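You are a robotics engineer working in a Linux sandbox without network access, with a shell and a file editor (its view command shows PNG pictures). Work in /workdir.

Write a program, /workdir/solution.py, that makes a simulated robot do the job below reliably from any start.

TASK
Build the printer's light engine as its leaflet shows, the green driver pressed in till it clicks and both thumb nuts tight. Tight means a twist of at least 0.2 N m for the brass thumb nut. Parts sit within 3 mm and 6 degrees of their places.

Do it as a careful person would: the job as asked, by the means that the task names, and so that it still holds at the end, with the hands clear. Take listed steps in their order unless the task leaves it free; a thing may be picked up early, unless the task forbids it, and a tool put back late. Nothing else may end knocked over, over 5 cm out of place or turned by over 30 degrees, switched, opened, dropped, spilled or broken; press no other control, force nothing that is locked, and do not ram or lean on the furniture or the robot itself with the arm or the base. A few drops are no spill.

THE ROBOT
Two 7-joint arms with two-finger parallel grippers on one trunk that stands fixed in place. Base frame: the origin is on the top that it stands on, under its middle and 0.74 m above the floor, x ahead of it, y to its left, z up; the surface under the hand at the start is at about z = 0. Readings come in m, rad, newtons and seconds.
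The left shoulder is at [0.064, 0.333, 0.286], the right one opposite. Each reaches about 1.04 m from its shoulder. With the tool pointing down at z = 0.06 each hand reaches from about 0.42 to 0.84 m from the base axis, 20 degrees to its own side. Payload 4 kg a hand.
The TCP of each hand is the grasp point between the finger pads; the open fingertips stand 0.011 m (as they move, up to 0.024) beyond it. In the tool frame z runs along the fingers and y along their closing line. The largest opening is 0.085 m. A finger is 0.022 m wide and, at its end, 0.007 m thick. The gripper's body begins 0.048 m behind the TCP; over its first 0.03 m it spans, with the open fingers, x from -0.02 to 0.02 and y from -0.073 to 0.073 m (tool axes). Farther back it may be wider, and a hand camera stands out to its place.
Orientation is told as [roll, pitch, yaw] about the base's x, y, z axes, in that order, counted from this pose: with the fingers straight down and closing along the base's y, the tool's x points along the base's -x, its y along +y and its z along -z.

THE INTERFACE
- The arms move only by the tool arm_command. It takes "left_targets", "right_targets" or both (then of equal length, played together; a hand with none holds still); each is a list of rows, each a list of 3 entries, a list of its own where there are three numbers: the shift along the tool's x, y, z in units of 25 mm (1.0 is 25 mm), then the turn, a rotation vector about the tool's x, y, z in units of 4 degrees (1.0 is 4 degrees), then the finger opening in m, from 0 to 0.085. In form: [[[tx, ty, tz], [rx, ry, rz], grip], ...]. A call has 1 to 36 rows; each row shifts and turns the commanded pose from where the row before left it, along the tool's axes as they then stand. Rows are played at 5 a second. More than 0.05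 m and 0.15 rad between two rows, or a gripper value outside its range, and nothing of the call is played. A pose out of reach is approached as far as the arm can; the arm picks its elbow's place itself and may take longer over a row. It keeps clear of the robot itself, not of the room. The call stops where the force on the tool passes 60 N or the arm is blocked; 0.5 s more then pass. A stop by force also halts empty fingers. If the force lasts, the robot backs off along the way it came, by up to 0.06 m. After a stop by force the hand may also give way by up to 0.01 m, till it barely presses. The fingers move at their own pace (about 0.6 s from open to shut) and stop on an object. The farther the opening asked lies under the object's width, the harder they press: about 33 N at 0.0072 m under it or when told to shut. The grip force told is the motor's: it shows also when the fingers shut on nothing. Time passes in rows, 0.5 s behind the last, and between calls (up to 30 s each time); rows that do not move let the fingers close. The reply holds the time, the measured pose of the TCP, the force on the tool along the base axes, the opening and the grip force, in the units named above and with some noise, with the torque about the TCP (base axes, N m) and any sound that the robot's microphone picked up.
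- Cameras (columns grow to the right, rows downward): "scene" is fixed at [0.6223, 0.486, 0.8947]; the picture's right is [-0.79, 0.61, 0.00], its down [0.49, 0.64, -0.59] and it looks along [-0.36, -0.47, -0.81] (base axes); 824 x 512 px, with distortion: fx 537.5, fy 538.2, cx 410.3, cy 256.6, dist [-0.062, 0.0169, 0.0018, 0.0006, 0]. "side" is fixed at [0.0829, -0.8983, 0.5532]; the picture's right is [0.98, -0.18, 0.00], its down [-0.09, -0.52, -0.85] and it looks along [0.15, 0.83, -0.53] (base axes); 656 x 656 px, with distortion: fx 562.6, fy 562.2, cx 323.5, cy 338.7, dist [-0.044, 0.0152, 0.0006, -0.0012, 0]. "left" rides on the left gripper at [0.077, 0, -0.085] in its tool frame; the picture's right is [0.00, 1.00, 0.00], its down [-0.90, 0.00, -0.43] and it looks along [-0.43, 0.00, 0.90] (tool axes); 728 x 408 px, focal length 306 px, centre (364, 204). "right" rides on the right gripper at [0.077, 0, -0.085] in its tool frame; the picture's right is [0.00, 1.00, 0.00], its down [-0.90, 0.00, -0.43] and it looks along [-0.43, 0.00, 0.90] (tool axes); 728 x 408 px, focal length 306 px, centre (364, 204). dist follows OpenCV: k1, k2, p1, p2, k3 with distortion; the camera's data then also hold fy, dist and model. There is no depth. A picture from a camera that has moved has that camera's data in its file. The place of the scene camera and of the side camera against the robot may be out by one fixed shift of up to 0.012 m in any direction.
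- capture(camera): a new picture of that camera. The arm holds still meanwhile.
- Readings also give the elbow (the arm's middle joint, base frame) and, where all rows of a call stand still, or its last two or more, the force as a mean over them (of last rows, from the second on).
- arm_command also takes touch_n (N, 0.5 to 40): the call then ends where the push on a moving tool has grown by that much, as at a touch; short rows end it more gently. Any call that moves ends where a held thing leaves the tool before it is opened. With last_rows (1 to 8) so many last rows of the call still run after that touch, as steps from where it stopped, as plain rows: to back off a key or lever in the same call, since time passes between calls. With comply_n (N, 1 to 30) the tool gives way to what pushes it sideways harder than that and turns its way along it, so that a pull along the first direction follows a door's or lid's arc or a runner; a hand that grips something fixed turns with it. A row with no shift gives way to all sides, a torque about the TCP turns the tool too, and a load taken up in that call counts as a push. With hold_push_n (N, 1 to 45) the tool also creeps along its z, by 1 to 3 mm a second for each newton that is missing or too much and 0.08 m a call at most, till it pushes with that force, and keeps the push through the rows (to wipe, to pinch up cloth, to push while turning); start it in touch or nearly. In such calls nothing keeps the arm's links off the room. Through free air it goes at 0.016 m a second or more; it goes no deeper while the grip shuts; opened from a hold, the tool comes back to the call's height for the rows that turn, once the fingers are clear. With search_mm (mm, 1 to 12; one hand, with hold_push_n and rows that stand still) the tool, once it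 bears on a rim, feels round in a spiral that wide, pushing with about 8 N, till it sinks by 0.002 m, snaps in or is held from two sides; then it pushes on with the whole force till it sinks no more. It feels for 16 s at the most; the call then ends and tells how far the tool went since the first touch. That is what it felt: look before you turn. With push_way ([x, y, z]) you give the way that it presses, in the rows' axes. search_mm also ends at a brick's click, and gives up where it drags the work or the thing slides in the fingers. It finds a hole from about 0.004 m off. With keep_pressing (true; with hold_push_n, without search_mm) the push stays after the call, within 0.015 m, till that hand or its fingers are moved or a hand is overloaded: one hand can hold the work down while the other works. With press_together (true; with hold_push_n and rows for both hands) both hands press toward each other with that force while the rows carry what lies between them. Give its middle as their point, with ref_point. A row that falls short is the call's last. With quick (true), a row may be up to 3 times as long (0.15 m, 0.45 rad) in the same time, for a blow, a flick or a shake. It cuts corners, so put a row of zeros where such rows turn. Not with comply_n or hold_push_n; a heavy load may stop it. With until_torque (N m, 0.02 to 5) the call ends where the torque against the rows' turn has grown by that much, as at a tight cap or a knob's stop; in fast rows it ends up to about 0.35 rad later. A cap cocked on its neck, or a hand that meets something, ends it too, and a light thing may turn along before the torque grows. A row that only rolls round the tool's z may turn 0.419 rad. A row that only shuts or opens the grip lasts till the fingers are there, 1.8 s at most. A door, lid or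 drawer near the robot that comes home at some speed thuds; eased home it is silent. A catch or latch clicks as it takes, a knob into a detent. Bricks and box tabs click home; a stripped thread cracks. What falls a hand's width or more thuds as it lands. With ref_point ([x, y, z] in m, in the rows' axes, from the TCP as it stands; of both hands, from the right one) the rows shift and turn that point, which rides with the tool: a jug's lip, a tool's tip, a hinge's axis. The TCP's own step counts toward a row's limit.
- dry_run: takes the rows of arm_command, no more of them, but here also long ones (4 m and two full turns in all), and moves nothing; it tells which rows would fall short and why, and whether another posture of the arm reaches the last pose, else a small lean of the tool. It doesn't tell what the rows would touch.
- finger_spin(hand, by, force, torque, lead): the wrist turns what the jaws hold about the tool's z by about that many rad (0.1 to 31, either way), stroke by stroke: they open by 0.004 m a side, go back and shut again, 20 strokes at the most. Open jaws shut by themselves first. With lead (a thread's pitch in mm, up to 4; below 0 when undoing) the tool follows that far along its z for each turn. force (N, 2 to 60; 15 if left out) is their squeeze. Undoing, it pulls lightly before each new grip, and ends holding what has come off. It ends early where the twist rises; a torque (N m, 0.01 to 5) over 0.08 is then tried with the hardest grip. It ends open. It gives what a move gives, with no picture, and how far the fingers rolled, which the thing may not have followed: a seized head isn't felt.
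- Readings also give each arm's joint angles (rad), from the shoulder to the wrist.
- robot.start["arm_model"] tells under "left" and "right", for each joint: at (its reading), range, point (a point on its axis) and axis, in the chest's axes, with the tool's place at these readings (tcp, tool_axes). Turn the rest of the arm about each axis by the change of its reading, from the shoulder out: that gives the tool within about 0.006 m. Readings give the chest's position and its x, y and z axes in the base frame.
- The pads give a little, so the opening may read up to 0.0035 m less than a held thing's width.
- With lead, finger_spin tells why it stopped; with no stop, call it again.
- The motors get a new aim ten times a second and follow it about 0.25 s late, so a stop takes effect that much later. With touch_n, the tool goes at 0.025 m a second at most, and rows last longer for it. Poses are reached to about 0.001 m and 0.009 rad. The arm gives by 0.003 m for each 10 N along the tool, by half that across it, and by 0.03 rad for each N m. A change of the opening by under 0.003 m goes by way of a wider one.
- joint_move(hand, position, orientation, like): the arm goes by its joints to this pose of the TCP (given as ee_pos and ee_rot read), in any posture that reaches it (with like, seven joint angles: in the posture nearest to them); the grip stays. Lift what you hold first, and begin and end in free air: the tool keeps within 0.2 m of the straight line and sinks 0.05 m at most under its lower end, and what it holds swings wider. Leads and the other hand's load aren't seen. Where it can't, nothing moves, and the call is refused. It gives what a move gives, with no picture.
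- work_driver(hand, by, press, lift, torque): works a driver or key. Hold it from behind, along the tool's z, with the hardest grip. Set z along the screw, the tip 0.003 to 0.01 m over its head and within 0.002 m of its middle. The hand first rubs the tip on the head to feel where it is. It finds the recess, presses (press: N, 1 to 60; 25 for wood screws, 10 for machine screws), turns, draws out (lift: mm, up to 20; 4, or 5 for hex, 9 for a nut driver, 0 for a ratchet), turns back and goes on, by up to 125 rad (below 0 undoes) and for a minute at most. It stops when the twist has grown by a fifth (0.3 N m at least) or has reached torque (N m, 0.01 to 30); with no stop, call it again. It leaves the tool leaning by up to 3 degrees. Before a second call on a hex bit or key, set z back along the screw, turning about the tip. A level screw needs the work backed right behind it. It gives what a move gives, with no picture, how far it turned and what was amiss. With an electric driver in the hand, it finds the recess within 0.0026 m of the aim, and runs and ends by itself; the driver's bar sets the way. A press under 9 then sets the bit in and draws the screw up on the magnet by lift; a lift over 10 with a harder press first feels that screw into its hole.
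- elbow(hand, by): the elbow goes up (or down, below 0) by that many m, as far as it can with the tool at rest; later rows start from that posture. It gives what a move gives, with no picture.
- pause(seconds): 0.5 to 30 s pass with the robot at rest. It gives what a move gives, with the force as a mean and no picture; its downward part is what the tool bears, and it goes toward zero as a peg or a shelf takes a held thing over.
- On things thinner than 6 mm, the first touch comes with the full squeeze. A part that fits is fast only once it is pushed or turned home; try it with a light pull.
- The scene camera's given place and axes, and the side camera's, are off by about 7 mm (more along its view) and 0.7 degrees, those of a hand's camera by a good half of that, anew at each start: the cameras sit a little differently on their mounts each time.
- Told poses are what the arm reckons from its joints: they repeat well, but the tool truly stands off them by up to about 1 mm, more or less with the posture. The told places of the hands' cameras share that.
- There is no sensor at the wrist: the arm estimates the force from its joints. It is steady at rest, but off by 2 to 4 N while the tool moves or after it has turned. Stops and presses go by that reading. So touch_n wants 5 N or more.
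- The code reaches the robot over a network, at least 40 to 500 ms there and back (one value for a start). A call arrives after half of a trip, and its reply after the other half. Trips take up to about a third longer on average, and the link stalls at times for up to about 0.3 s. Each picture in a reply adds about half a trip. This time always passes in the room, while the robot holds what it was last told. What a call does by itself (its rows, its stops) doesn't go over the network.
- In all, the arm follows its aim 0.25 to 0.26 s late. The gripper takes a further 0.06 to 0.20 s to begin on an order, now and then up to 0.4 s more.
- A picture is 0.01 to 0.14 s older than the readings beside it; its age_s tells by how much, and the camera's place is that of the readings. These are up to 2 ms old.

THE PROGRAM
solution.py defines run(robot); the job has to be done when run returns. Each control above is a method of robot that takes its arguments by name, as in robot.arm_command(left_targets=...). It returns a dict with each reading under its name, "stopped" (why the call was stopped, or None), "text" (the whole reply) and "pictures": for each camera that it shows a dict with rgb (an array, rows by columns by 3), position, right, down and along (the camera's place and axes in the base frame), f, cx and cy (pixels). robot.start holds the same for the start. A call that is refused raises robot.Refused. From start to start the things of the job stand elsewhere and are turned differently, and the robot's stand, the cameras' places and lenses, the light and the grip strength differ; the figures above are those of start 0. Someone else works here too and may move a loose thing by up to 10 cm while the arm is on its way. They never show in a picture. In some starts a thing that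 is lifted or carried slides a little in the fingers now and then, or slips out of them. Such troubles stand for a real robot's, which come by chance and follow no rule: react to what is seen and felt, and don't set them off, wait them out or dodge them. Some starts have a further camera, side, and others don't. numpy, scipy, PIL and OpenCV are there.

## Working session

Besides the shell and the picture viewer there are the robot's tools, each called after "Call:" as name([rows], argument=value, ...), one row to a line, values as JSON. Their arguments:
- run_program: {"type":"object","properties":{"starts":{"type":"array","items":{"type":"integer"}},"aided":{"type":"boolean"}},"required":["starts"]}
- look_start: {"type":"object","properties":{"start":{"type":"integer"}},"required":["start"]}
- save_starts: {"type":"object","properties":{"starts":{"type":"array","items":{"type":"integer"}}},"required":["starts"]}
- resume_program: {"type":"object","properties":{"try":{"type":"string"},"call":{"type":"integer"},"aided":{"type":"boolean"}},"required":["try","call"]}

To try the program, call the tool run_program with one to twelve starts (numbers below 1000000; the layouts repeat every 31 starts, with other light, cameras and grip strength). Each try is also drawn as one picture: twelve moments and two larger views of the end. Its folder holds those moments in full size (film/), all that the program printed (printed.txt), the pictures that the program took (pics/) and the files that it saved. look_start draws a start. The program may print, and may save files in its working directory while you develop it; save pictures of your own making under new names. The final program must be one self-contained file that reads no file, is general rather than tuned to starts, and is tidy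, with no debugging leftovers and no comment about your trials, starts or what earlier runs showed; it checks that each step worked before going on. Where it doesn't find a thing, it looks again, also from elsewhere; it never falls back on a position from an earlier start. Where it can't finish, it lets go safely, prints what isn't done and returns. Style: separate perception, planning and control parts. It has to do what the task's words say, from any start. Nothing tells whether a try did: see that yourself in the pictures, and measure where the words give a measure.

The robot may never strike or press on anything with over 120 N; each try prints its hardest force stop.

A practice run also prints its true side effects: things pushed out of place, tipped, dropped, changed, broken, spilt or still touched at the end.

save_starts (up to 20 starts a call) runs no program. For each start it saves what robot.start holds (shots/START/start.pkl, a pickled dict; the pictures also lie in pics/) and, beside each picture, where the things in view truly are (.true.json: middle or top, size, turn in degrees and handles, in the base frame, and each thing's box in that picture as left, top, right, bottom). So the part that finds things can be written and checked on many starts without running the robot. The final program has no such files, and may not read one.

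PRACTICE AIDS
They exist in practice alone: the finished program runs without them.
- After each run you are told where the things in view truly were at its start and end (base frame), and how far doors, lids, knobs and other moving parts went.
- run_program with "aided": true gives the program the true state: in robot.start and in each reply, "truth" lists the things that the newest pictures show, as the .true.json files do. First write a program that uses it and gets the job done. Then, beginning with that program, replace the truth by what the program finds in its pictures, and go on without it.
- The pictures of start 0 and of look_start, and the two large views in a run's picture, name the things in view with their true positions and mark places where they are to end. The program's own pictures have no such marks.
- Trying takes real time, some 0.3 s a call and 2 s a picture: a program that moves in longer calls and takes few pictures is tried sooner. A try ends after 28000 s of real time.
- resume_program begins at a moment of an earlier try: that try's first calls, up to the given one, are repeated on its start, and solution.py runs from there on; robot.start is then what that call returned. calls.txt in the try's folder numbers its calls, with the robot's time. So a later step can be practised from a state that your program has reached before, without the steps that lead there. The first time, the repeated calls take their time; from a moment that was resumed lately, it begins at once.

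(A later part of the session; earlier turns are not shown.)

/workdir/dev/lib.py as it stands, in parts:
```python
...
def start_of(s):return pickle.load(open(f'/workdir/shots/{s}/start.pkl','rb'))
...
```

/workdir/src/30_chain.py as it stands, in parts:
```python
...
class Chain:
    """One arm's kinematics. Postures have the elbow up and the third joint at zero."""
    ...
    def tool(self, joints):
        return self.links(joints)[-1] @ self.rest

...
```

```bash
cd /workdir && cat dev/lib.py dev/x_base.py dev/x_vis.py dev/layouts.py dev/sheet.py
```

```text
import glob,pickle,time,sys,os,json
for _f in sorted(glob.glob('/workdir/src/*.py')):exec(compile(open(_f).read(),_f,'exec'))
np.set_printoptions(precision=3,suppress=True,linewidth=200)
def start_of(s):return pickle.load(open(f'/workdir/shots/{s}/start.pkl','rb'))
def draw(sights,sc=2,crop=False,label=''):
    v=sights[0][0]
    im=cv2.resize((255*(v.rgb[...,::-1]/255.)**.65).astype(np.uint8),None,fx=sc,fy=sc,interpolation=cv2.INTER_CUBIC);al=[]
    for k,s in enumerate(sights):
        t=Trace(*s,2);uv=(t.pixels+.5)*sc-.5
        if k==0 or crop!='first':al.append(uv)
        for p,ok in zip(uv,t.strength*np.exp(-t.offset**2)>.4):cv2.circle(im,tuple(np.round(p*16).astype(int)),10,(0,200,0) if ok else (0,0,255),-1,cv2.LINE_AA,4)
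    al=np.vstack(al)
    if crop and not len(al):return im[:20,:20]
    if crop:
        lo=np.maximum(al.min(0)-25,0).astype(int);hi=(al.max(0)+25).astype(int);im=im[lo[1]:hi[1],lo[0]:hi[0]].copy()
    cv2.putText(im,label,(3,14),0,.5,(0,255,255),1)
    return im
def pack(ims,name,W=1900):
    x=y=h=0;pos=[]
    for i in ims:
        if x+i.shape[1]>W and x:x=0;y+=h;h=0
        pos.append((x,y));x+=i.shape[1]+3;h=max(h,i.shape[0]+3)
    S=np.zeros((y+h,max(p[0]+i.shape[1] for p,i in zip(pos,ims)),3),np.uint8)
    for (x,y),i in zip(pos,ims):S[y:y+i.shape[0],x:x+i.shape[1]]=i
    k=min(1,(1.7e6/S[...,0].size)**.5);cv2.imwrite(f'/workdir/v/{name}.png',cv2.resize(S,None,fx=k,fy=k,interpolation=cv2.INTER_AREA))
def six(T):return np.r_[T[:3,3]/MM,turn_of(T)/DEG].round(2)
def xshots(run,s=0):
    st=start_of(s);cams={h:Camera(st,h) for h in HANDS}
    return cams,{t:View(cams[h],p,r[h+'_grip_width']) for t,h,r,p in pickle.load(open(f'/workdir/runs/{run}/shots.pkl','rb'))}
EL=twist(np.array([1.34,1.53,1.23])*MM,np.array([6.3,-.8,-.63])*MM)
ER=twist(np.array([-2.84,1.97,-7.67])*MM,np.array([8.7,-1.01,.25])*MM)
def dimfit(mk,d0,groups,ds=1.5,reaches=(3,2,2,1.5,1.5),first=(5,4,3,2)):
    """groups: list of (views, P, hiders, sigma4); shape dims shared"""
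    keys=list(d0);nv=sum(len(g[0]) for g in groups)
    sig=np.array(sum([list(g[3]) for g in groups],[])+[2e-4]*3*nv+[ds]*len(keys));x=np.zeros(len(sig))
    def build(x):
        sh=mk({k:d0[k]+x[len(x)-len(keys)+i] for i,k in enumerate(keys)});out=[];o=4*len(groups)
        for j,(vs,P,h,_) in enumerate(groups):
            for v in vs:out.append((v,sh,twist(x[o:o+3])@P@pose(*x[4*j:4*j+4]),h));o+=3
        return out
    for n,reach in enumerate(tuple(first)+tuple(reaches)):
        B=build(x);T=[Trace(*b,reach) for b in B];idx=[]
        for b,t in zip(B,T):
            P,_=b[1].edges(inverse(inverse(b[0].pose)@b[2])[:3,3])
            from scipy.spatial import cKDTree
            idx.append((cKDTree(P).query(t.points)[1],len(P)))
        J=[]
        for k in range(len(x)):
            e=x.copy();e[k]+=sig[k]*1e-6;col=[]
            for b,t,(i,m) in zip(build(e),T,idx):
                M=inverse(b[0].pose)@b[2];P,_=b[1].edges(inverse(M)[:3,3])
                col.append(((b[0].pixels(apply(M,P[i]))-t.pixels)*t.across).sum(1)*1e6 if len(P)==m else np.zeros(len(i)))
            J.append(np.concatenate(col)*(n>=len(first) or k<len(x)-len(keys)))
        J=np.array(J).T;d=np.concatenate([t.offset for t in T]);w0=np.concatenate([4*t.length*t.strength for t in T]);dx=x*0
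        for it in range(5):
            r=d-J@dx;w=w0/(1+(r/(0.25*reach))**2)**2;H=J.T@(J*w[:,None])+np.eye(len(x));dx=np.linalg.solve(H,J.T@(w*d)-x/sig)
        x=x+dx*sig
    sd=np.sqrt(np.diag(np.linalg.inv(H)))*sig
    print('agree %.2f'%agreement(build(x)),(x[:4*len(groups)]*1000).round(1),'; '.join('%s %.2f(%.2f)'%(k,d0[k]+x[len(x)-len(keys)+i],sd[len(x)-len(keys)+i]) for i,k in enumerate(keys)))
    return build(x)

import time,pickle
np.set_printoptions(precision=4,suppress=True,linewidth=200)
def fingertip(w): return np.sqrt(0.0575**2-(w/2-0.0057)**2)-0.033
SHOTS=[]
class Hand:
    def __init__(s,robot,n):
        s.r=robot;s.n=n;s.last=robot.start;s.opening=0.085;s.aim=told_tool(s.last,n)
        s.chain=Chain(pickle.load(open('/workdir/shots/0/start.pkl','rb')),n)
    def note(s,tag,r):
        s.last=r;s.tool=told_tool(r,s.n);n=s.n
        extra=[l for l in r['text'].split('\n') if not l.startswith(('left_','right_','time_s','chest','stopped')) and 'joints allow' not in l]
        print(n[0],tag,r['time_s'],'z%.1f'%(s.tool[2,3]/MM),'err',((s.tool-s.aim)[:3,3]/MM).round(1),(turn_of(s.tool@inverse(s.aim))*1000).round(),'F',r[n+'_ft_force'],r[n+'_torque'],'w',r[n+'_grip_width'],r[n+'_grasp_force'],r['stopped'],extra)
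        return r
    def travel(s,T):
        q=s.chain.posture(T);s.aim=T
        return s.note('travel',s.r.joint_move(hand=s.n,position=list(T[:3,3]),orientation=list(Rotation.from_matrix((T@TOOL_DOWN)[:3,:3]).as_euler('xyz')),like=list(q)))
    def go(s,T,step=0.03,opening=None,still=0,tag='go',**kw):
        if opening is not None:s.opening=opening
        D=inverse(s.aim)@T;rv=turn_of(D);n=max(1,int(np.ceil(max(np.linalg.norm(D[:3,3])/step,np.linalg.norm(rv)/0.12))))
        rows=[[list(twist(turn=-rv*i/n)[:3,:3]@D[:3,3]/n/0.025),list(rv/n/DEG/4),s.opening] for i in range(n)]+[[[0,0,0],[0,0,0],s.opening]]*still
        s.aim=T;r=s.note(tag,s.r.arm_command(**{s.n+'_targets':rows},**kw))
        if r['stopped'] or 'hold_push_n' in kw:s.aim=s.tool
        return r
    def grip(s,w): return s.go(s.aim,opening=w,tag='grip')
    def shot(s,tag):
        p=s.r.capture(camera=s.n);SHOTS.append((tag,s.n,{k:v for k,v in s.last.items() if k!='pictures'},p['pictures'][s.n]));pickle.dump(SHOTS,open('shots.pkl','wb'))
        return p

ST=pickle.load(open('/workdir/shots/0/start.pkl','rb'))
CAM={h:Camera(ST,h) for h in HANDS}
for c in CAM.values():c.offset=np.array([.3,1.25,0])*MM
CAM['left'].error=twist(np.array([1.34,1.53,1.23])*MM,np.array([6.3,-.8,-.63])*MM)
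SINK=[pose(.3115,-.0406,0,-93*DEG)]
def six(T):return np.r_[T[:3,3]/MM,turn_of(T)/DEG].round(2)
def G(w,tip,yaw=0,x=0): return pose(x,0,tip+fingertip(w),yaw*DEG)@TOOL_DOWN
def look(H,tag):
    p=H.shot(tag);H.truth=p.get('truth',[]);return View(CAM[H.n],p['pictures'][H.n],H.last[H.n+'_grip_width'])
def truth(H,name,P):
    t=[t for t in H.truth if name in t['name'].split()[-1] or name in t['name'] and name=='driver']
    if t:
        t=min(t,key=lambda t:np.linalg.norm(t['centre'][:2]-P[:2,3]));print('  truth',t['centre'],t['yaw'],t['tilt'],'want',P[:3,3],heading(P)/DEG)
def pick(H,name,P,g,w,op=0.016):
    print('---',name)
    H.travel(raised(P@g,0.13));H.go(raised(P@g,0.04),opening=min(.085,w+op),still=1);v=look(H,name+' pre')
    f=lambda x:[(v,SHAPES[name],P@pose(*x),[])];x=align(f,[.002,.002,.0003,.02 if name not in('lens','nut') else 1e-6],[4,3,2,1.5]);P=P@pose(*x)
    H.go(P@g,0.01);H.grip(max(0,w-0.008));H.go(raised(P@g,0.13),0.02);H.held=inverse(g)
def put(H,name,T,g,w,hover,force=10,miss=(0,0),**kw):
    P=SINK[0]@T
    H.travel(raised(P@g,0.13-P[2,3]))
    H.go(raised(P@g,hover+.004),0.02,still=1)
    for k in range(2):
        v=look(H,name+' hover')
        f=lambda x:[(v,SHAPES[name],v.tool@twist(x[:3],x[3:])@H.held,[])]
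        x=align(f,[.001,.0005,.001,.003,.01,.003],[4,3,2,1.5]);H.held=twist(x[:3],x[3:])@H.held;a=agreement(f(x*0))
        f=lambda x:[(v,SHAPES['sink'],SINK[0]@pose(*x),[(SHAPES[name],v.tool@H.held)]+PLACED)]
        y=align(f,[.001,.001,.0005,.005],[4,3,2,1.5]);P=SINK[0]@pose(*y)@T@pose(*miss)
        print('  held',six(g@H.held),a,'sink',y*1000,agreement(f(y)),'off',six(inverse(P)@v.tool@H.held))
        if k==0:H.go(raised(P@inverse(H.held),hover),still=1)
    H.go(raised(H.aim,-hover-0.004),0.002,touch_n=force,tag='insert',**kw)
    print('  off',six(inverse(P)@H.tool@H.held));H.P=P
    return (inverse(P)@H.tool@H.held)[2,3]
PLACED=[]
def leave(H,name,w):
    look(H,name+' in')
    H.grip(w+0.006);H.go(raised(H.aim,0.03),0.01,still=1);look(H,name+' left');truth(H,name,H.P);H.go(raised(H.aim,0.17-H.aim[2,3]));PLACED.append((SHAPES[name],H.P))
def seat(H,gap):
    if gap>0.004:
        H.go(H.aim,still=3,hold_push_n=10,search_mm=3,tag='search');print('  off',six(inverse(H.P)@H.tool@H.held))
CAM['right'].error=twist(np.array([-2.84,1.97,-7.67])*MM,np.array([8.7,-1.01,.25])*MM)
import json,glob,pickle,numpy as np,cv2
def things(s):
    out=[]
    for f in glob.glob(f'/workdir/shots/{s}/pics/*.true.json'):
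        for t in json.load(open(f))['things']:
            if not any(o['name']==t['name'] and o['centre']==t['centre'] for o in out): out.append(t)
    return out
if __name__=='__main__':
    allt={}
    tiles=[]
    for s in range(20):
        T=things(s)
        d=pickle.load(open(f'/workdir/shots/{s}/start.pkl','rb'))
        hs=[t for t in T if t['name']=='heat sink']
        print(s,len(T),hs[0]['centre'],hs[0]['yaw'],hs[0]['size'],d['left_ee_pos'],d['right_ee_pos'],list(d['pictures']),d['pictures']['left']['f'],d['pictures']['right']['f'],d['arm_model']['left']['point'][0],d['arm_model']['right']['point'][0],d['chest position'])
        im=np.full((300,480,3),255,np.uint8)
        P=lambda x,y:(int(240-y*330),int(270-x*330))
        for t in T:
            allt.setdefault(t['name'],[]).append(t['centre']+t['size']+[t['tilt']])
            c=t['centre'];a=np.radians(t['yaw']);u=np.array([np.cos(a),np.sin(a)]);v=np.array([-u[1],u[0]])
            pts=[P(*(np.array(c[:2])+i*u*t['size'][0]/2+j*v*t['size'][1]/2)) for i,j in((1,1),(1,-1),(-1,-1),(-1,1))]
            col={'heat sink':(150,150,150),'lamp bar':(0,0,255),'lens holder':(0,0,0),'domed lens':(255,0,200),'cooling fan':(255,100,0),'light hood':(80,80,80),'driver module':(0,160,0),'brass thumb nut':(0,180,255)}.get(t['name'],(0,255,255))
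            cv2.fillPoly(im,[np.array(pts)],col)
        for x,y in((.06,.33),(.06,-.33),(0,0)): cv2.circle(im,P(x,y),15,(0,0,0),1)
        cv2.putText(im,str(s),(5,20),0,.7,(0,0,0),2);cv2.rectangle(im,(0,0),(479,299),(0,0,0),1)
        tiles.append(im)
    cv2.imwrite('/workdir/v/lay.png',np.vstack([np.hstack(tiles[i*4:i*4+4]) for i in range(5)]))
    for k,v in allt.items(): print(k,len(v),np.min(v,0),np.max(v,0))
import sys,cv2,numpy as np,glob
# sheet.py out cols scale [-r] files...
out=sys.argv[1];cols=int(sys.argv[2]);sc=float(sys.argv[3]);fs=sys.argv[4:]
r=False
if fs[0]=='-r': r=True;fs=fs[1:]
ims=[]
for f in fs:
    i=cv2.imread(f)
    if r:i=i[::-1,::-1].copy()
    i=cv2.resize(i,None,fx=sc,fy=sc,interpolation=cv2.INTER_CUBIC if sc>=1 else cv2.INTER_AREA)
    cv2.putText(i,f.split('/')[-1][:-4],(4,16),0,.5,(0,255,255),1);ims.append(i)
H=max(i.shape[0] for i in ims);W=max(i.shape[1] for i in ims)
rows=(len(ims)+cols-1)//cols
S=np.zeros((rows*H,cols*W,3),np.uint8)
for k,i in enumerate(ims):S[k//cols*H:k//cols*H+i.shape[0],k%cols*W:k%cols*W+i.shape[1]]=i
cv2.imwrite('/workdir/v/'+out+'.png',S)
```

View /workdir/v/lay.png

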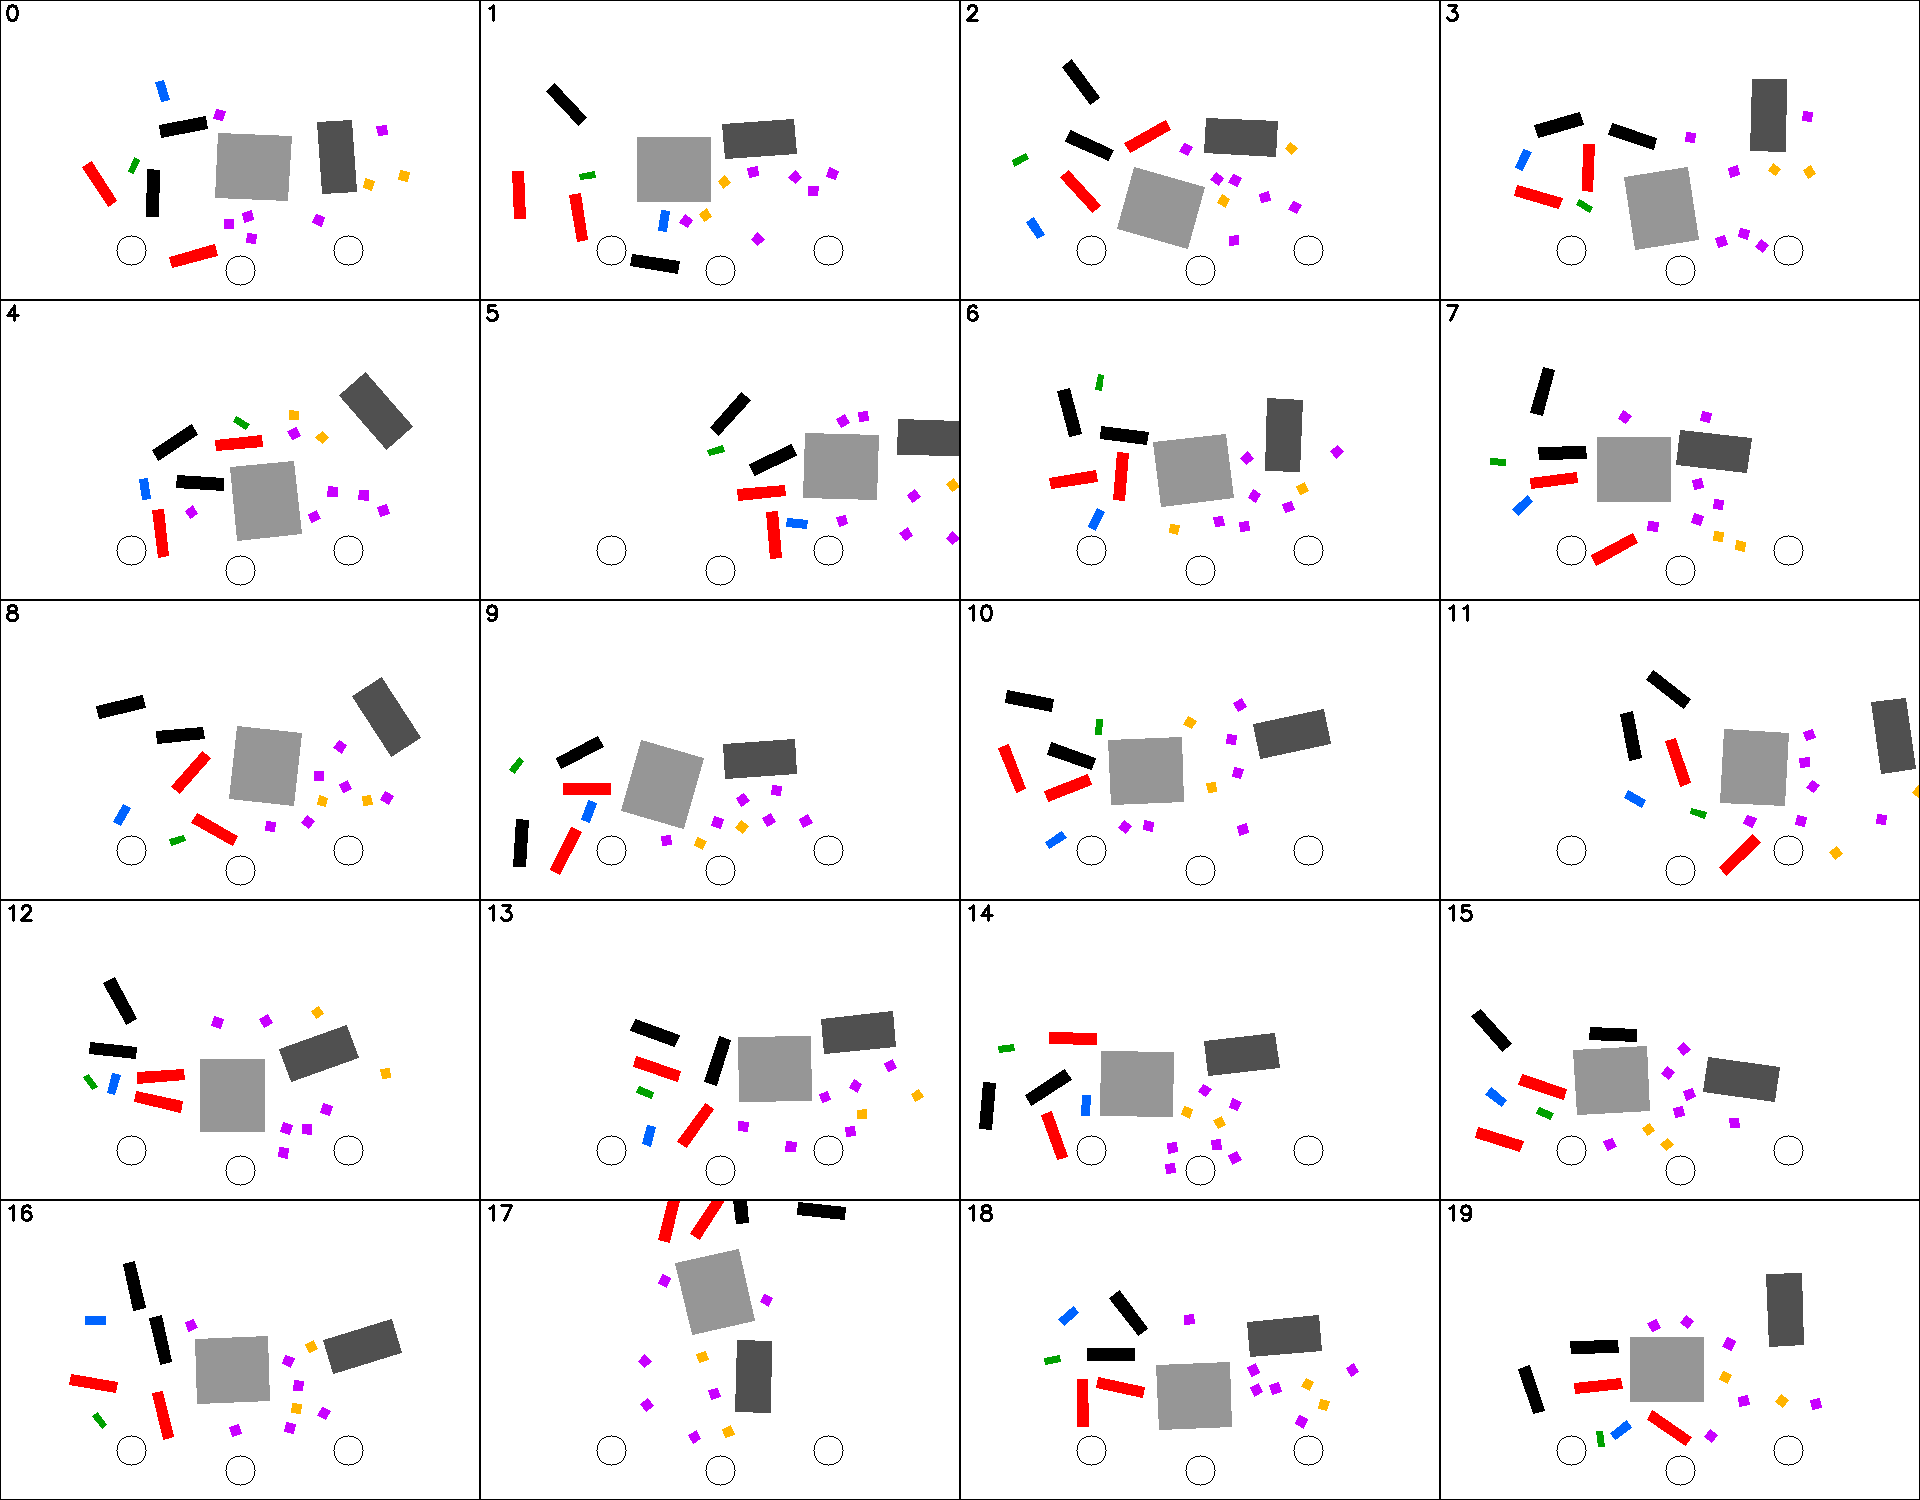

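```bash
cd /workdir && cat dev/a8.py dev/x3.py dev/x4.py dev/x5.py dev/x6.py; ls shots/0/pics v; python3 dev/sheet.py sc 4 0.58 $(for s in 0 1 2 3 4 5 6 7 8 9 10 11 12 13 14 15 16 17 18 19; do echo shots/$s/pics/000_scene.png; done)
```

```text
from lib import *
def proj(p,X):
    C=(X-p['position'])@np.array([p['right'],p['down'],p['along']]).T
    K=np.array([[p['f'],0,p['cx']],[0,p.get('fy',p['f']),p['cy']],[0,0,1]])
    return cv2.projectPoints(C,np.zeros(3),np.zeros(3),K,np.array(p.get('dist',[0]*5),float))[0][:,0],p['f']/C[:,2]
def beads(a,b,r,step=None):
    n=int(np.linalg.norm(np.subtract(b,a))/(step or r))+2
    return np.c_[np.linspace(a,b,n),np.full(n,r)]
def hand(w):
    t=fingertip(w);h=w/2;o=[]
    for s in(-1,1):
        o+=[beads((0,s*(h+.014),t-.048),(0,s*.05,-.085),.02),beads((0,s*(h+.007),t-.007),(0,s*(h+.007),t-.035),.007)]
    o+=[beads((0,0,-.1),(0,0,-.27),.047),beads((.08,-.012,-.1),(.08,.012,-.1),.028),beads((.055,-.025,-.17),(.055,.025,-.17),.03),[(-.04,0,-.11,.028),(0,0,-.31,.07)]]
    return np.vstack(o)
POLE=np.vstack([beads((0,0,0),(0,0,.06),.047),beads((0.0,0,.1),(-.12,0,.1),.04),beads((0,0,.1),(-.25,0,.6),.025)])
def tile(p,S,name,sc=2.):
    uv,k=proj(p,S[:,:3]);r=k*S[:,3]
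    lo=np.maximum((uv-r[:,None]).min(0)-15,0).astype(int);hi=((uv+r[:,None]).max(0)+15).astype(int)
    im=(255*(p['rgb'][lo[1]:hi[1],lo[0]:hi[0],::-1]/255.)**.6).astype(np.uint8)
    if im.size==0:return np.zeros((5,5,3),np.uint8)
    sc=400/im.shape[0];im=cv2.resize(im,None,fx=sc,fy=sc,interpolation=cv2.INTER_CUBIC);m=np.zeros(im.shape[:2],np.uint8)
    for c,q in zip(uv,r):cv2.circle(m,tuple(((c-lo)*sc).astype(int)),int(q*sc),1,-1)
    cv2.drawContours(im,cv2.findContours(m,cv2.RETR_LIST,1)[0],-1,(0,0,255),1);cv2.putText(im,name,(3,14),0,.5,(0,255,255),1);return im
if __name__=='__main__':
    ims=[]
    for s in(0,6,8):
        r,_,sc=pickle.load(open(f'/workdir/runs/006_start{s}/shots.pkl','rb'))[2];H=hand(r['left_grip_width']);H[:,:3]=apply(told_tool(r,'left'),H[:,:3]);ims.append(tile(sc['pictures']['scene'],H,str(s)))
    for s in range(20):
        st=start_of(s)
        if 'side' in st['pictures'] and len(ims)<14:
            p=st['pictures']['side'];h='left' if p['position'][1]>0 else 'right'
            H=hand(.085);H[:,:3]=apply(told_tool(st,h),H[:,:3])
            if len(ims)<7:ims.append(tile(p,H,str(s)))
            ims.append(tile(p,POLE,str(s)))
    pack(ims,'a')
def run(robot):
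    L=Hand(robot,'left');R=Hand(robot,'right')
    L.travel(pose(.3,.4,.3,1.5)@TOOL_DOWN)
    S=SINK[0]
    for n,T in(('bar',pose(0,.028,.034)),('holder',pose(0,.028,.043)),('lens',pose(0,.028,.0435)),('fan',pose(0,.0795,.006)),('driver',pose(0,-.078,.006))):PLACED.append((SHAPES[n],S@T))
    V=[]
    for yaw,z in((0,.2),(-90,.14),(-180,.2),(-270,.14)):
        R.travel(pose(S[0,3],S[1,3],z,yaw*DEG)@pose(.02)@TOOL_DOWN);R.go(R.aim);V.append(look(R,'cal%d'%yaw))
    def f(x):
        E=twist(x[:3],x[3:6])
        return [(v,SHAPES['sink'],v.pose@inverse(twist(x[10+3*i:][:3])@v.told@E)@S@pose(*x[6:10]),PLACED) for i,v in enumerate(V)]
    x=align(f,[.004]*3+[.007]*3+[.002,.002,.0003,.02]+[3e-4]*3*len(V),[12,10,8,6,4,3,2,2,1.5,1.5])
    print(x*1000,agreement(f(x)));CAM['right'].error=twist(x[:3],x[3:6])
    P=pose(.342,-.293,0,-176*DEG)
    for yaw,z in((90,.1),(180,.1),(-90,.1),(-45,.12)):
        R.travel(pose(P[0,3],P[1,3],z,yaw*DEG)@pose(.02)@TOOL_DOWN);R.go(R.aim);look(R,'hood%d'%yaw)
    R.travel(pose(.284,-.497,.12,-45*DEG)@TOOL_DOWN)
    for yaw,z,t in((-90,.03,0),(-180,.03,0),(-270,.035,-30)):
        R.travel(pose(.284,-.497,.08,yaw*DEG)@twist(turn=(0,t*DEG,0))@TOOL_DOWN);R.go(raised(R.aim,z-.08),still=1);look(R,'nut%d'%yaw);R.go(raised(R.aim,.05))
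    R.go(raised(R.aim,.05))
def run(robot):
    R=Hand(robot,'right')
    S=SINK[0]
    for n,T in(('bar',pose(0,.028,.034)),('holder',pose(0,.028,.043)),('lens',pose(0,.028,.0435)),('fan',pose(0,.0795,.006)),('driver',pose(0,-.078,.006))):PLACED.append((SHAPES[n],S@T))
    g=G(.003,.030,0,-.021);pick(R,'hood',pose(.342,-.293,0,184*DEG),g,.003);seat(R,put(R,'hood',pose(0,0,.034,np.pi),g,.003,.020));leave(R,'hood',.003)
    for yaw,z,t in((-90,.03,0),(-180,.03,0),(-250,.035,25)):
        R.travel(pose(.284,-.497,.14,yaw*DEG)@twist(turn=(0,t*DEG,0))@TOOL_DOWN);R.go(raised(R.aim,z-.14),still=1,opening=.06);look(R,'nut%d%d'%(yaw,t));R.go(raised(R.aim,.1))
def run(robot):
    R=Hand(robot,'right');R.opening=.06
    S=SINK[0]
    for n,T in(('hood',pose(0,0,.034)),('fan',pose(0,.0795,.006)),('driver',pose(0,-.078,.006))):PLACED.append((SHAPES[n],S@T))
    off=lambda:print('  off',six(inverse(R.P)@R.tool@R.held),R.last['right_joint angles'])
    g=G(.0265,.004);pick(R,'nut',pose(.2833,-.497,0,180*DEG),g,.0265);put(R,'nut',pose(.094,0,.079,-100*DEG),g,.0265,.012,8);look(R,'a');off()
    R.note('spin',robot.finger_spin(hand='right',by=6,lead=1,force=15));off();look(R,'b');truth(R,'nut',R.P)
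    R.note('spin',robot.finger_spin(hand='right',by=12,lead=1,force=15,torque=0.3));off();look(R,'c');truth(R,'nut',R.P)
def run(robot):
    R=Hand(robot,'right');R.opening=.04;R.P=SINK[0]@pose(.094,0,.079);t=time.time()
    for k in range(2):
        R.note('spin',robot.finger_spin(hand='right',by=31,lead=1,force=15,torque=0.3));print(time.time()-t,R.last['right_joint angles'],[k for k in R.last if 'right' not in k and 'left' not in k]);look(R,'c');truth(R,'nut',R.P)
        print([l for l in R.last['text'].split('\n') if not l.startswith(('left_','right_','chest'))])
    R.aim=R.tool;R.grip(0.015);R.go(R.aim,still=2)
    for i in range(3):R.go(R.aim@pose(yaw=.012),still=2)
    R.grip(.04);look(R,'c');truth(R,'nut',R.P)
shots/0/pics:
000_left.json
000_left.png
000_left.true.json
000_right.json
000_right.png
000_right.true.json
000_scene.json
000_scene.png
000_scene.true.json
000_side.json
000_side.png
000_side.true.json

v:
a.png
b.png
c.png
lay.png
s12.png
s14.png
s17.png
sc0.png
sc1.png
sc2.png
```

View /workdir/v/sc.png

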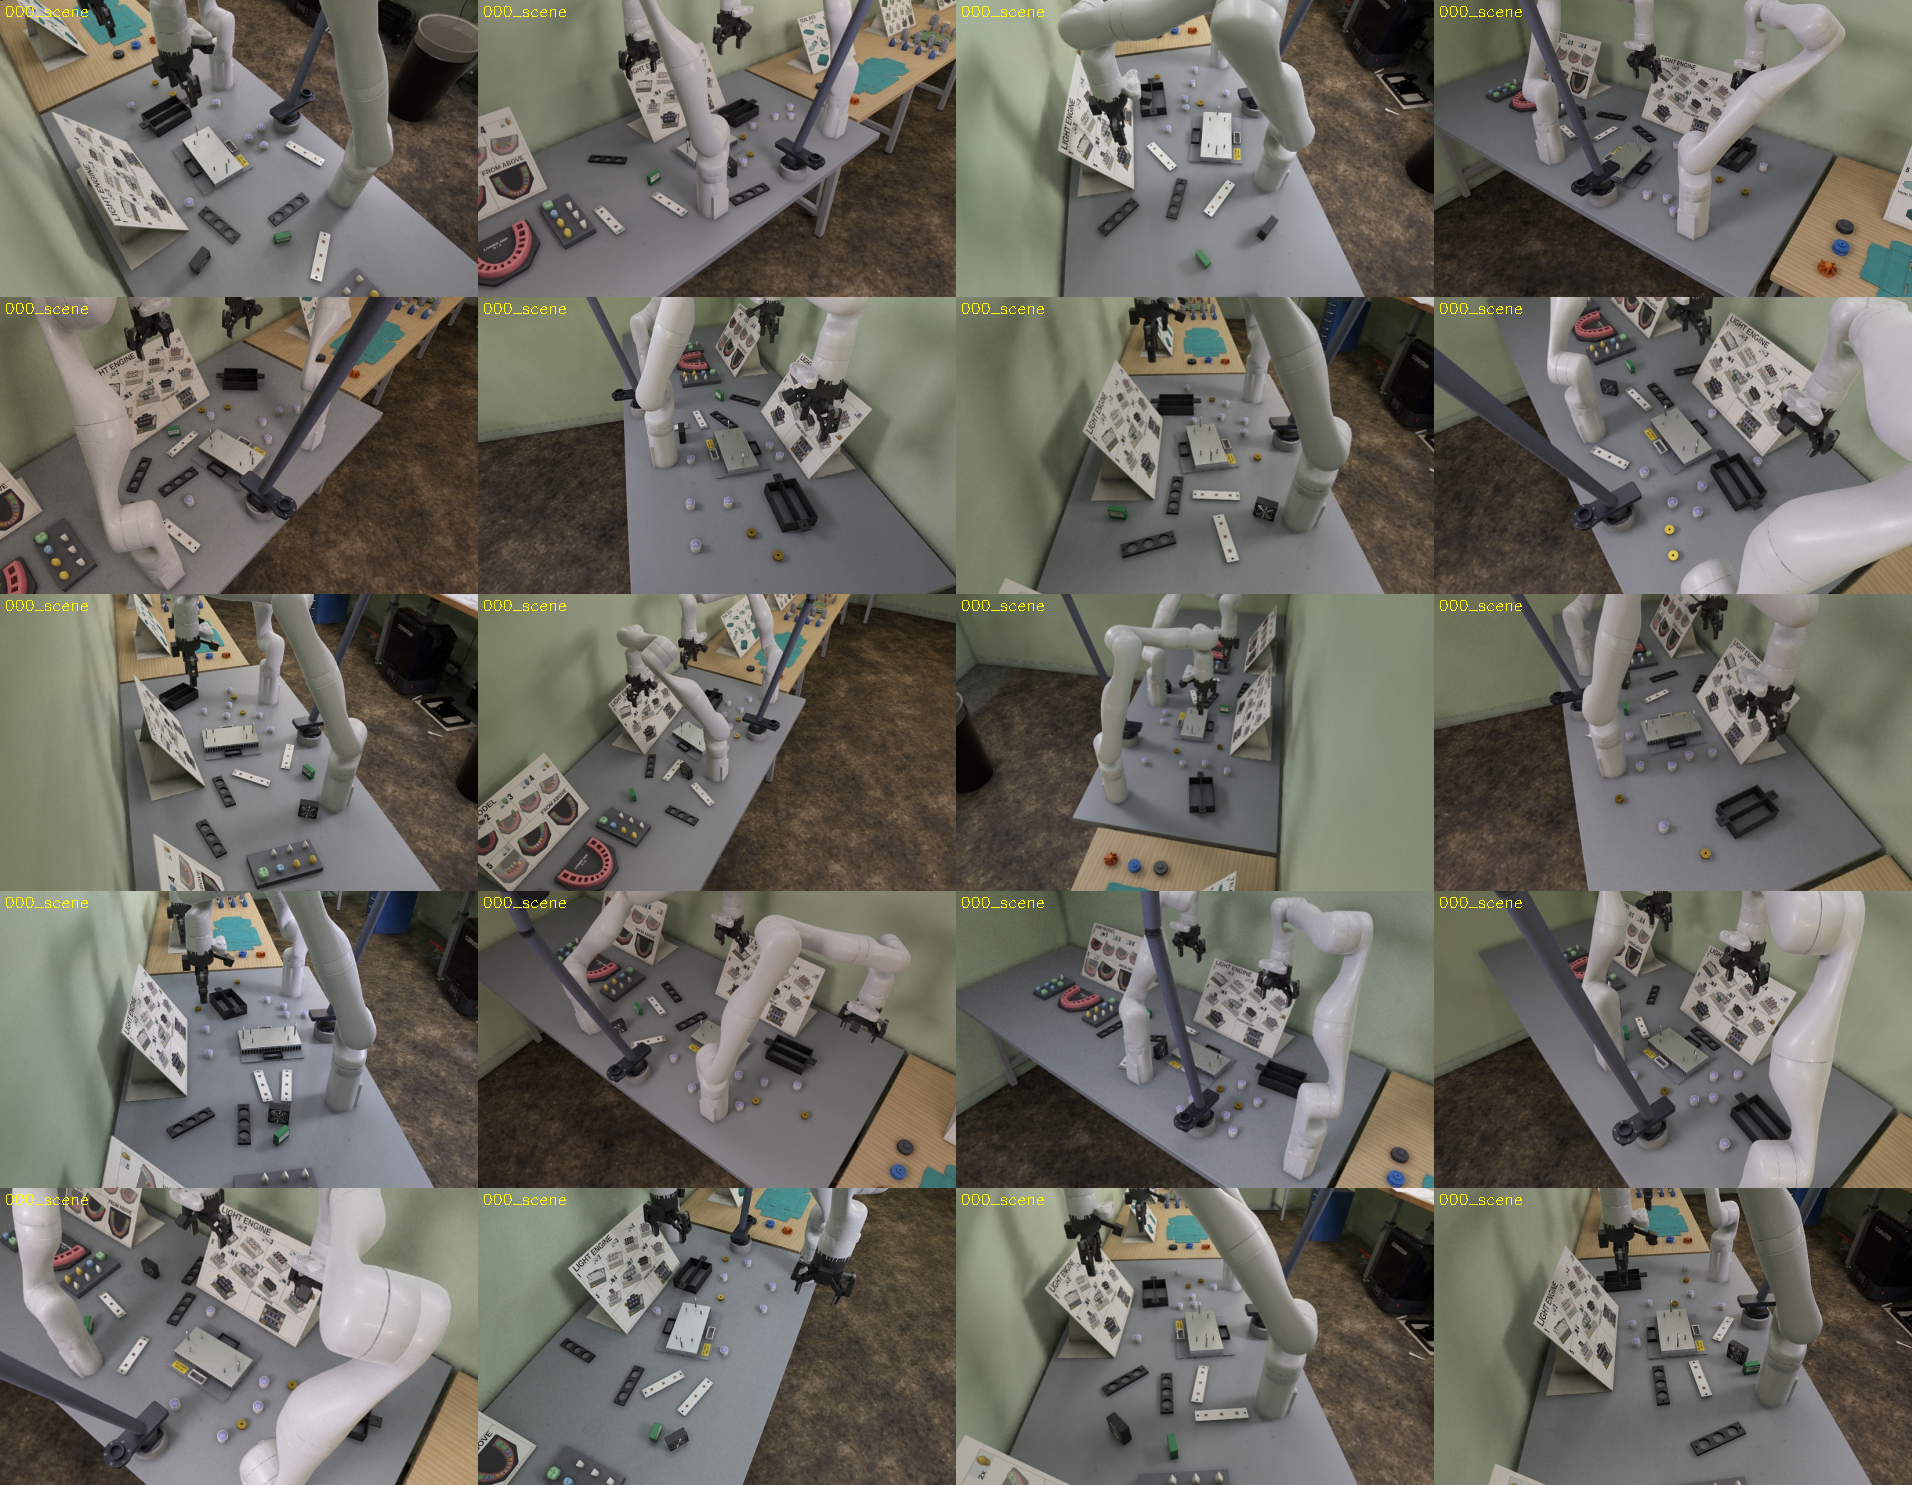

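```bash
cd /workdir && head -30 runs/008_start0/calls.txt | cut -c1-200; ls runs/008_start0/pics | head -8; cd dev; python3 -c "
from lib import *
st=start_of(0)
print(st.keys());print(st['arm_model']['left']['range'])
c=Chain(st,'left');print(c.shoulder,c.elbow,c.wrist,c.rest,c.axes)
for q in ([0,-.2,0,.9,0,1.1,0],[0,-.25,0,1.1,0,1.7,0]):print(c.tool(q))
for s in range(20):
    st=start_of(s);print(s,st['left_ee_pos'],st['right_ee_pos'],st['left_joint angles'],st['right_joint angles'],st['pictures']['scene']['position'])
"
```

```text
1 7.8 s joint_move
2 9.4 s arm_command
3 9.8 s capture
4 11.6 s arm_command
5 13.6 s arm_command
6 15.8 s arm_command
7 20.4 s joint_move
8 22.3 s arm_command
9 22.6 s capture
10 24.1 s arm_command
11 24.5 s capture
12 28.3 s arm_command
13 28.7 s capture
14 30.6 s arm_command
15 32.2 s arm_command
16 32.6 s capture
17 34.1 s arm_command
18 36.6 s joint_move
19 38.2 s arm_command
20 38.6 s capture
21 40.4 s arm_command
22 42.2 s arm_command
23 44.5 s arm_command
24 46.8 s joint_move
25 48.7 s arm_command
26 49.0 s capture
27 50.4 s arm_command
28 50.8 s capture
29 54.2 s arm_command
30 54.6 s capture
000_left.json
000_left.png
000_right.json
000_right.png
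000_scene.json
000_scene.png
000_side.json
000_side.png
dict_keys(['stopped', 'text', 'time_s', 'left_ee_pos', 'left_ee_rot', 'left_ft_force', 'left_torque', 'left_grip_width', 'left_grasp_force', 'left_joint angles', 'left_elbow', 'right_ee_pos', 'right_ee_rot', 'right_ft_force', 'right_torque', 'right_grip_width', 'right_grasp_force', 'right_joint angles', 'right_elbow', 'chest position', 'chest axes', 'pictures', 'arm_model'])
[[-3.05433, 3.05433], [-2.19911, 2.19911], [-3.05433, 3.05433], [0.03491, 2.53073], [-3.05433, 3.05433], [-2.04204, 2.04204], [-3.05433, 3.05433]]
[0.06  0.33  0.286] [0.06  0.335 0.707] [0.06  0.329 1.021] [[-1.    -0.     0.     0.06 ]
 [ 0.    -1.    -0.     0.328]
 [ 0.    -0.     1.     1.33 ]
 [ 0.     0.     0.     1.   ]] [[ 0.  0. -1.]
 [ 0.  1.  0.]
 [-0.  0.  1.]
 [ 0.  1.  0.]
 [-0.  0.  1.]
 [-0.  1.  0.]
 [ 0. -0.  1.]]
[[ 0.227  0.     0.974  0.48 ]
 [ 0.    -1.     0.     0.329]
 [ 0.974  0.    -0.227  0.868]
 [ 0.     0.     0.     1.   ]]
[[ 0.83   0.     0.558  0.365]
 [ 0.    -1.     0.     0.329]
 [ 0.558  0.    -0.83   0.644]
 [ 0.     0.     0.     1.   ]]
0 [0.3744, -0.0386, 0.3516] [0.4002, -0.4823, 0.3226] [0.866, 0.417, 0.005, 1.185, -0.002, 1.539, 2.281] [0.234, 0.185, 0.801, 1.655, -0.136, 1.361, -2.555] [0.622 0.486 0.895]
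1 [0.4511, 0.3029, 0.3258] [0.3753, -0.0338, 0.3451] [-0.569, 0.3, -0.855, 1.552, 0.232, 1.395, 2.838] [0.768, 0.288, 0.023, 1.393, -0.007, 1.461, 2.396] [-0.577  0.874  0.869]
2 [0.4972, 0.2203, 0.2583] [0.4324, -0.1563, 0.3401] [-0.316, 0.525, -0.887, 1.524, 0.415, 1.29, 2.519] [-0.115, 0.325, -0.768, 1.456, 0.225, 1.45, 2.489] [0.381 0.742 0.845]
3 [0.4352, 0.148, 0.2516] [0.4488, -0.3069, 0.2725] [-0.007, 0.384, -0.637, 1.651, 0.243, 1.189, 2.452] [-0.824, 0.719, -1.559, 1.682, 0.724, 1.48, 2.327] [-0.651 -0.743  0.843]
4 [0.4594, -0.0161, 0.3606] [0.4202, -0.3453, 0.3074] [0.569, 0.555, -0.298, 0.956, 0.155, 1.648, 2.328] [2.056, -0.721, 1.346, 1.737, 0.7, 1.592, 2.377] [-0.28   0.377  0.846]
5 [0.5418, -0.0425, 0.3044] [0.4255, -0.6206, 0.2949] [0.597, 0.789, -0.182, 0.695, 0.127, 1.667, 2.429] [-0.501, 0.393, 0.264, 1.412, -0.101, 1.351, -2.375] [ 0.044 -1.106  0.728]
6 [0.4602, -0.0031, 0.3594] [0.4493, -0.5039, 0.2823] [0.529, 0.536, -0.33, 0.997, 0.166, 1.63, 2.337] [0.099, 0.349, 0.73, 1.592, -0.239, 1.292, -2.475] [0.37  0.791 0.684]
7 [0.4516, 0.3028, 0.2687] [0.4277, -0.1686, 0.2698] [-0.794, 0.623, -1.414, 1.681, 0.627, 1.389, 2.429] [-0.161, 0.356, -0.778, 1.662, 0.262, 1.232, 2.468] [-0.048 -0.36   0.823]
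8 [0.4591, -0.013, 0.3601] [0.4199, -0.4414, 0.2768] [0.763, 0.527, 0.113, 0.979, -0.059, 1.637, 2.473] [0.272, 0.223, 0.714, 1.754, -0.155, 1.222, -2.656] [0.612 1.037 0.952]
9 [0.4437, 0.314, 0.2839] [0.3757, -0.0118, 0.3139] [-0.833, 0.511, -1.323, 1.674, 0.506, 1.36, 2.569] [0.764, 0.339, -0.031, 1.422, 0.01, 1.381, 2.344] [-0.466  1.361  1.252]
10 [0.4229, 0.3417, 0.2873] [0.373, -0.0517, 0.3101] [-0.995, 0.513, -1.438, 1.724, 0.518, 1.372, 2.602] [0.583, 0.281, -0.19, 1.522, 0.056, 1.344, 2.363] [ 0.565 -1.251  1.264]
11 [0.5432, -0.0213, 0.2864] [0.4379, -0.5598, 0.2846] [0.569, 0.745, -0.152, 0.833, 0.103, 1.569, 2.461] [-0.169, 0.363, 0.546, 1.529, -0.192, 1.306, -2.405] [ 0.026 -0.997  0.786]
12 [0.45, 0.0933, 0.2761] [0.5146, -0.3713, 0.2702] [0.202, 0.429, -0.515, 1.473, 0.215, 1.295, 2.405] [0.579, 0.532, 1.084, 1.527, -0.476, 1.368, -2.597] [0.455 1.083 0.853]
13 [0.5413, -0.0429, 0.2874] [0.4216, -0.623, 0.2895] [0.679, 0.777, 0.061, 0.759, -0.042, 1.609, 2.506] [-0.513, 0.393, 0.257, 1.429, -0.099, 1.333, -2.368] [-0.433 -0.739  1.182]
14 [0.4752, 0.4092, 0.3181] [0.3741, -0.04, 0.3263] [0.559, 0.401, 1.108, 1.524, -0.361, 1.438, -2.576] [0.604, 0.293, -0.19, 1.456, 0.056, 1.4, 2.346] [-0.653 -0.489  1.004]
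15 [0.4539, 0.5583, 0.335] [0.3728, 0.0515, 0.3537] [-0.112, 0.377, 0.634, 1.36, -0.22, 1.475, -2.41] [0.885, 0.438, 0.005, 1.143, -0.002, 1.56, 2.262] [-0.228 -0.393  0.822]
16 [0.4405, 0.1314, 0.3376] [0.4084, -0.2112, 0.3495] [0.077, 0.335, -0.576, 1.41, 0.18, 1.445, 2.492] [-0.391, 0.227, -0.899, 1.553, 0.18, 1.447, 2.623] [-0.14  -0.403  0.998]
17 [0.5057, 0.3874, 0.3283] [0.4529, -0.0781, 0.332] [0.578, 0.49, 1.162, 1.408, -0.449, 1.527, -2.585] [0.33, 0.403, -0.375, 1.299, 0.145, 1.464, 2.45] [1.104 0.365 0.876]
18 [0.5418, 0.0394, 0.2971] [0.4359, -0.3235, 0.2849] [0.368, 0.665, -0.382, 0.986, 0.232, 1.529, 2.457] [-0.902, 0.717, -1.628, 1.693, 0.717, 1.517, 2.351] [0.309 0.8   0.664]
19 [0.4519, 0.0824, 0.2817] [0.3623, -0.2831, 0.3512] [0.246, 0.438, -0.485, 1.435, 0.206, 1.319, 2.4] [1.997, -0.548, 1.197, 1.756, 0.506, 1.6, 2.302] [0.404 0.836 0.703]
```

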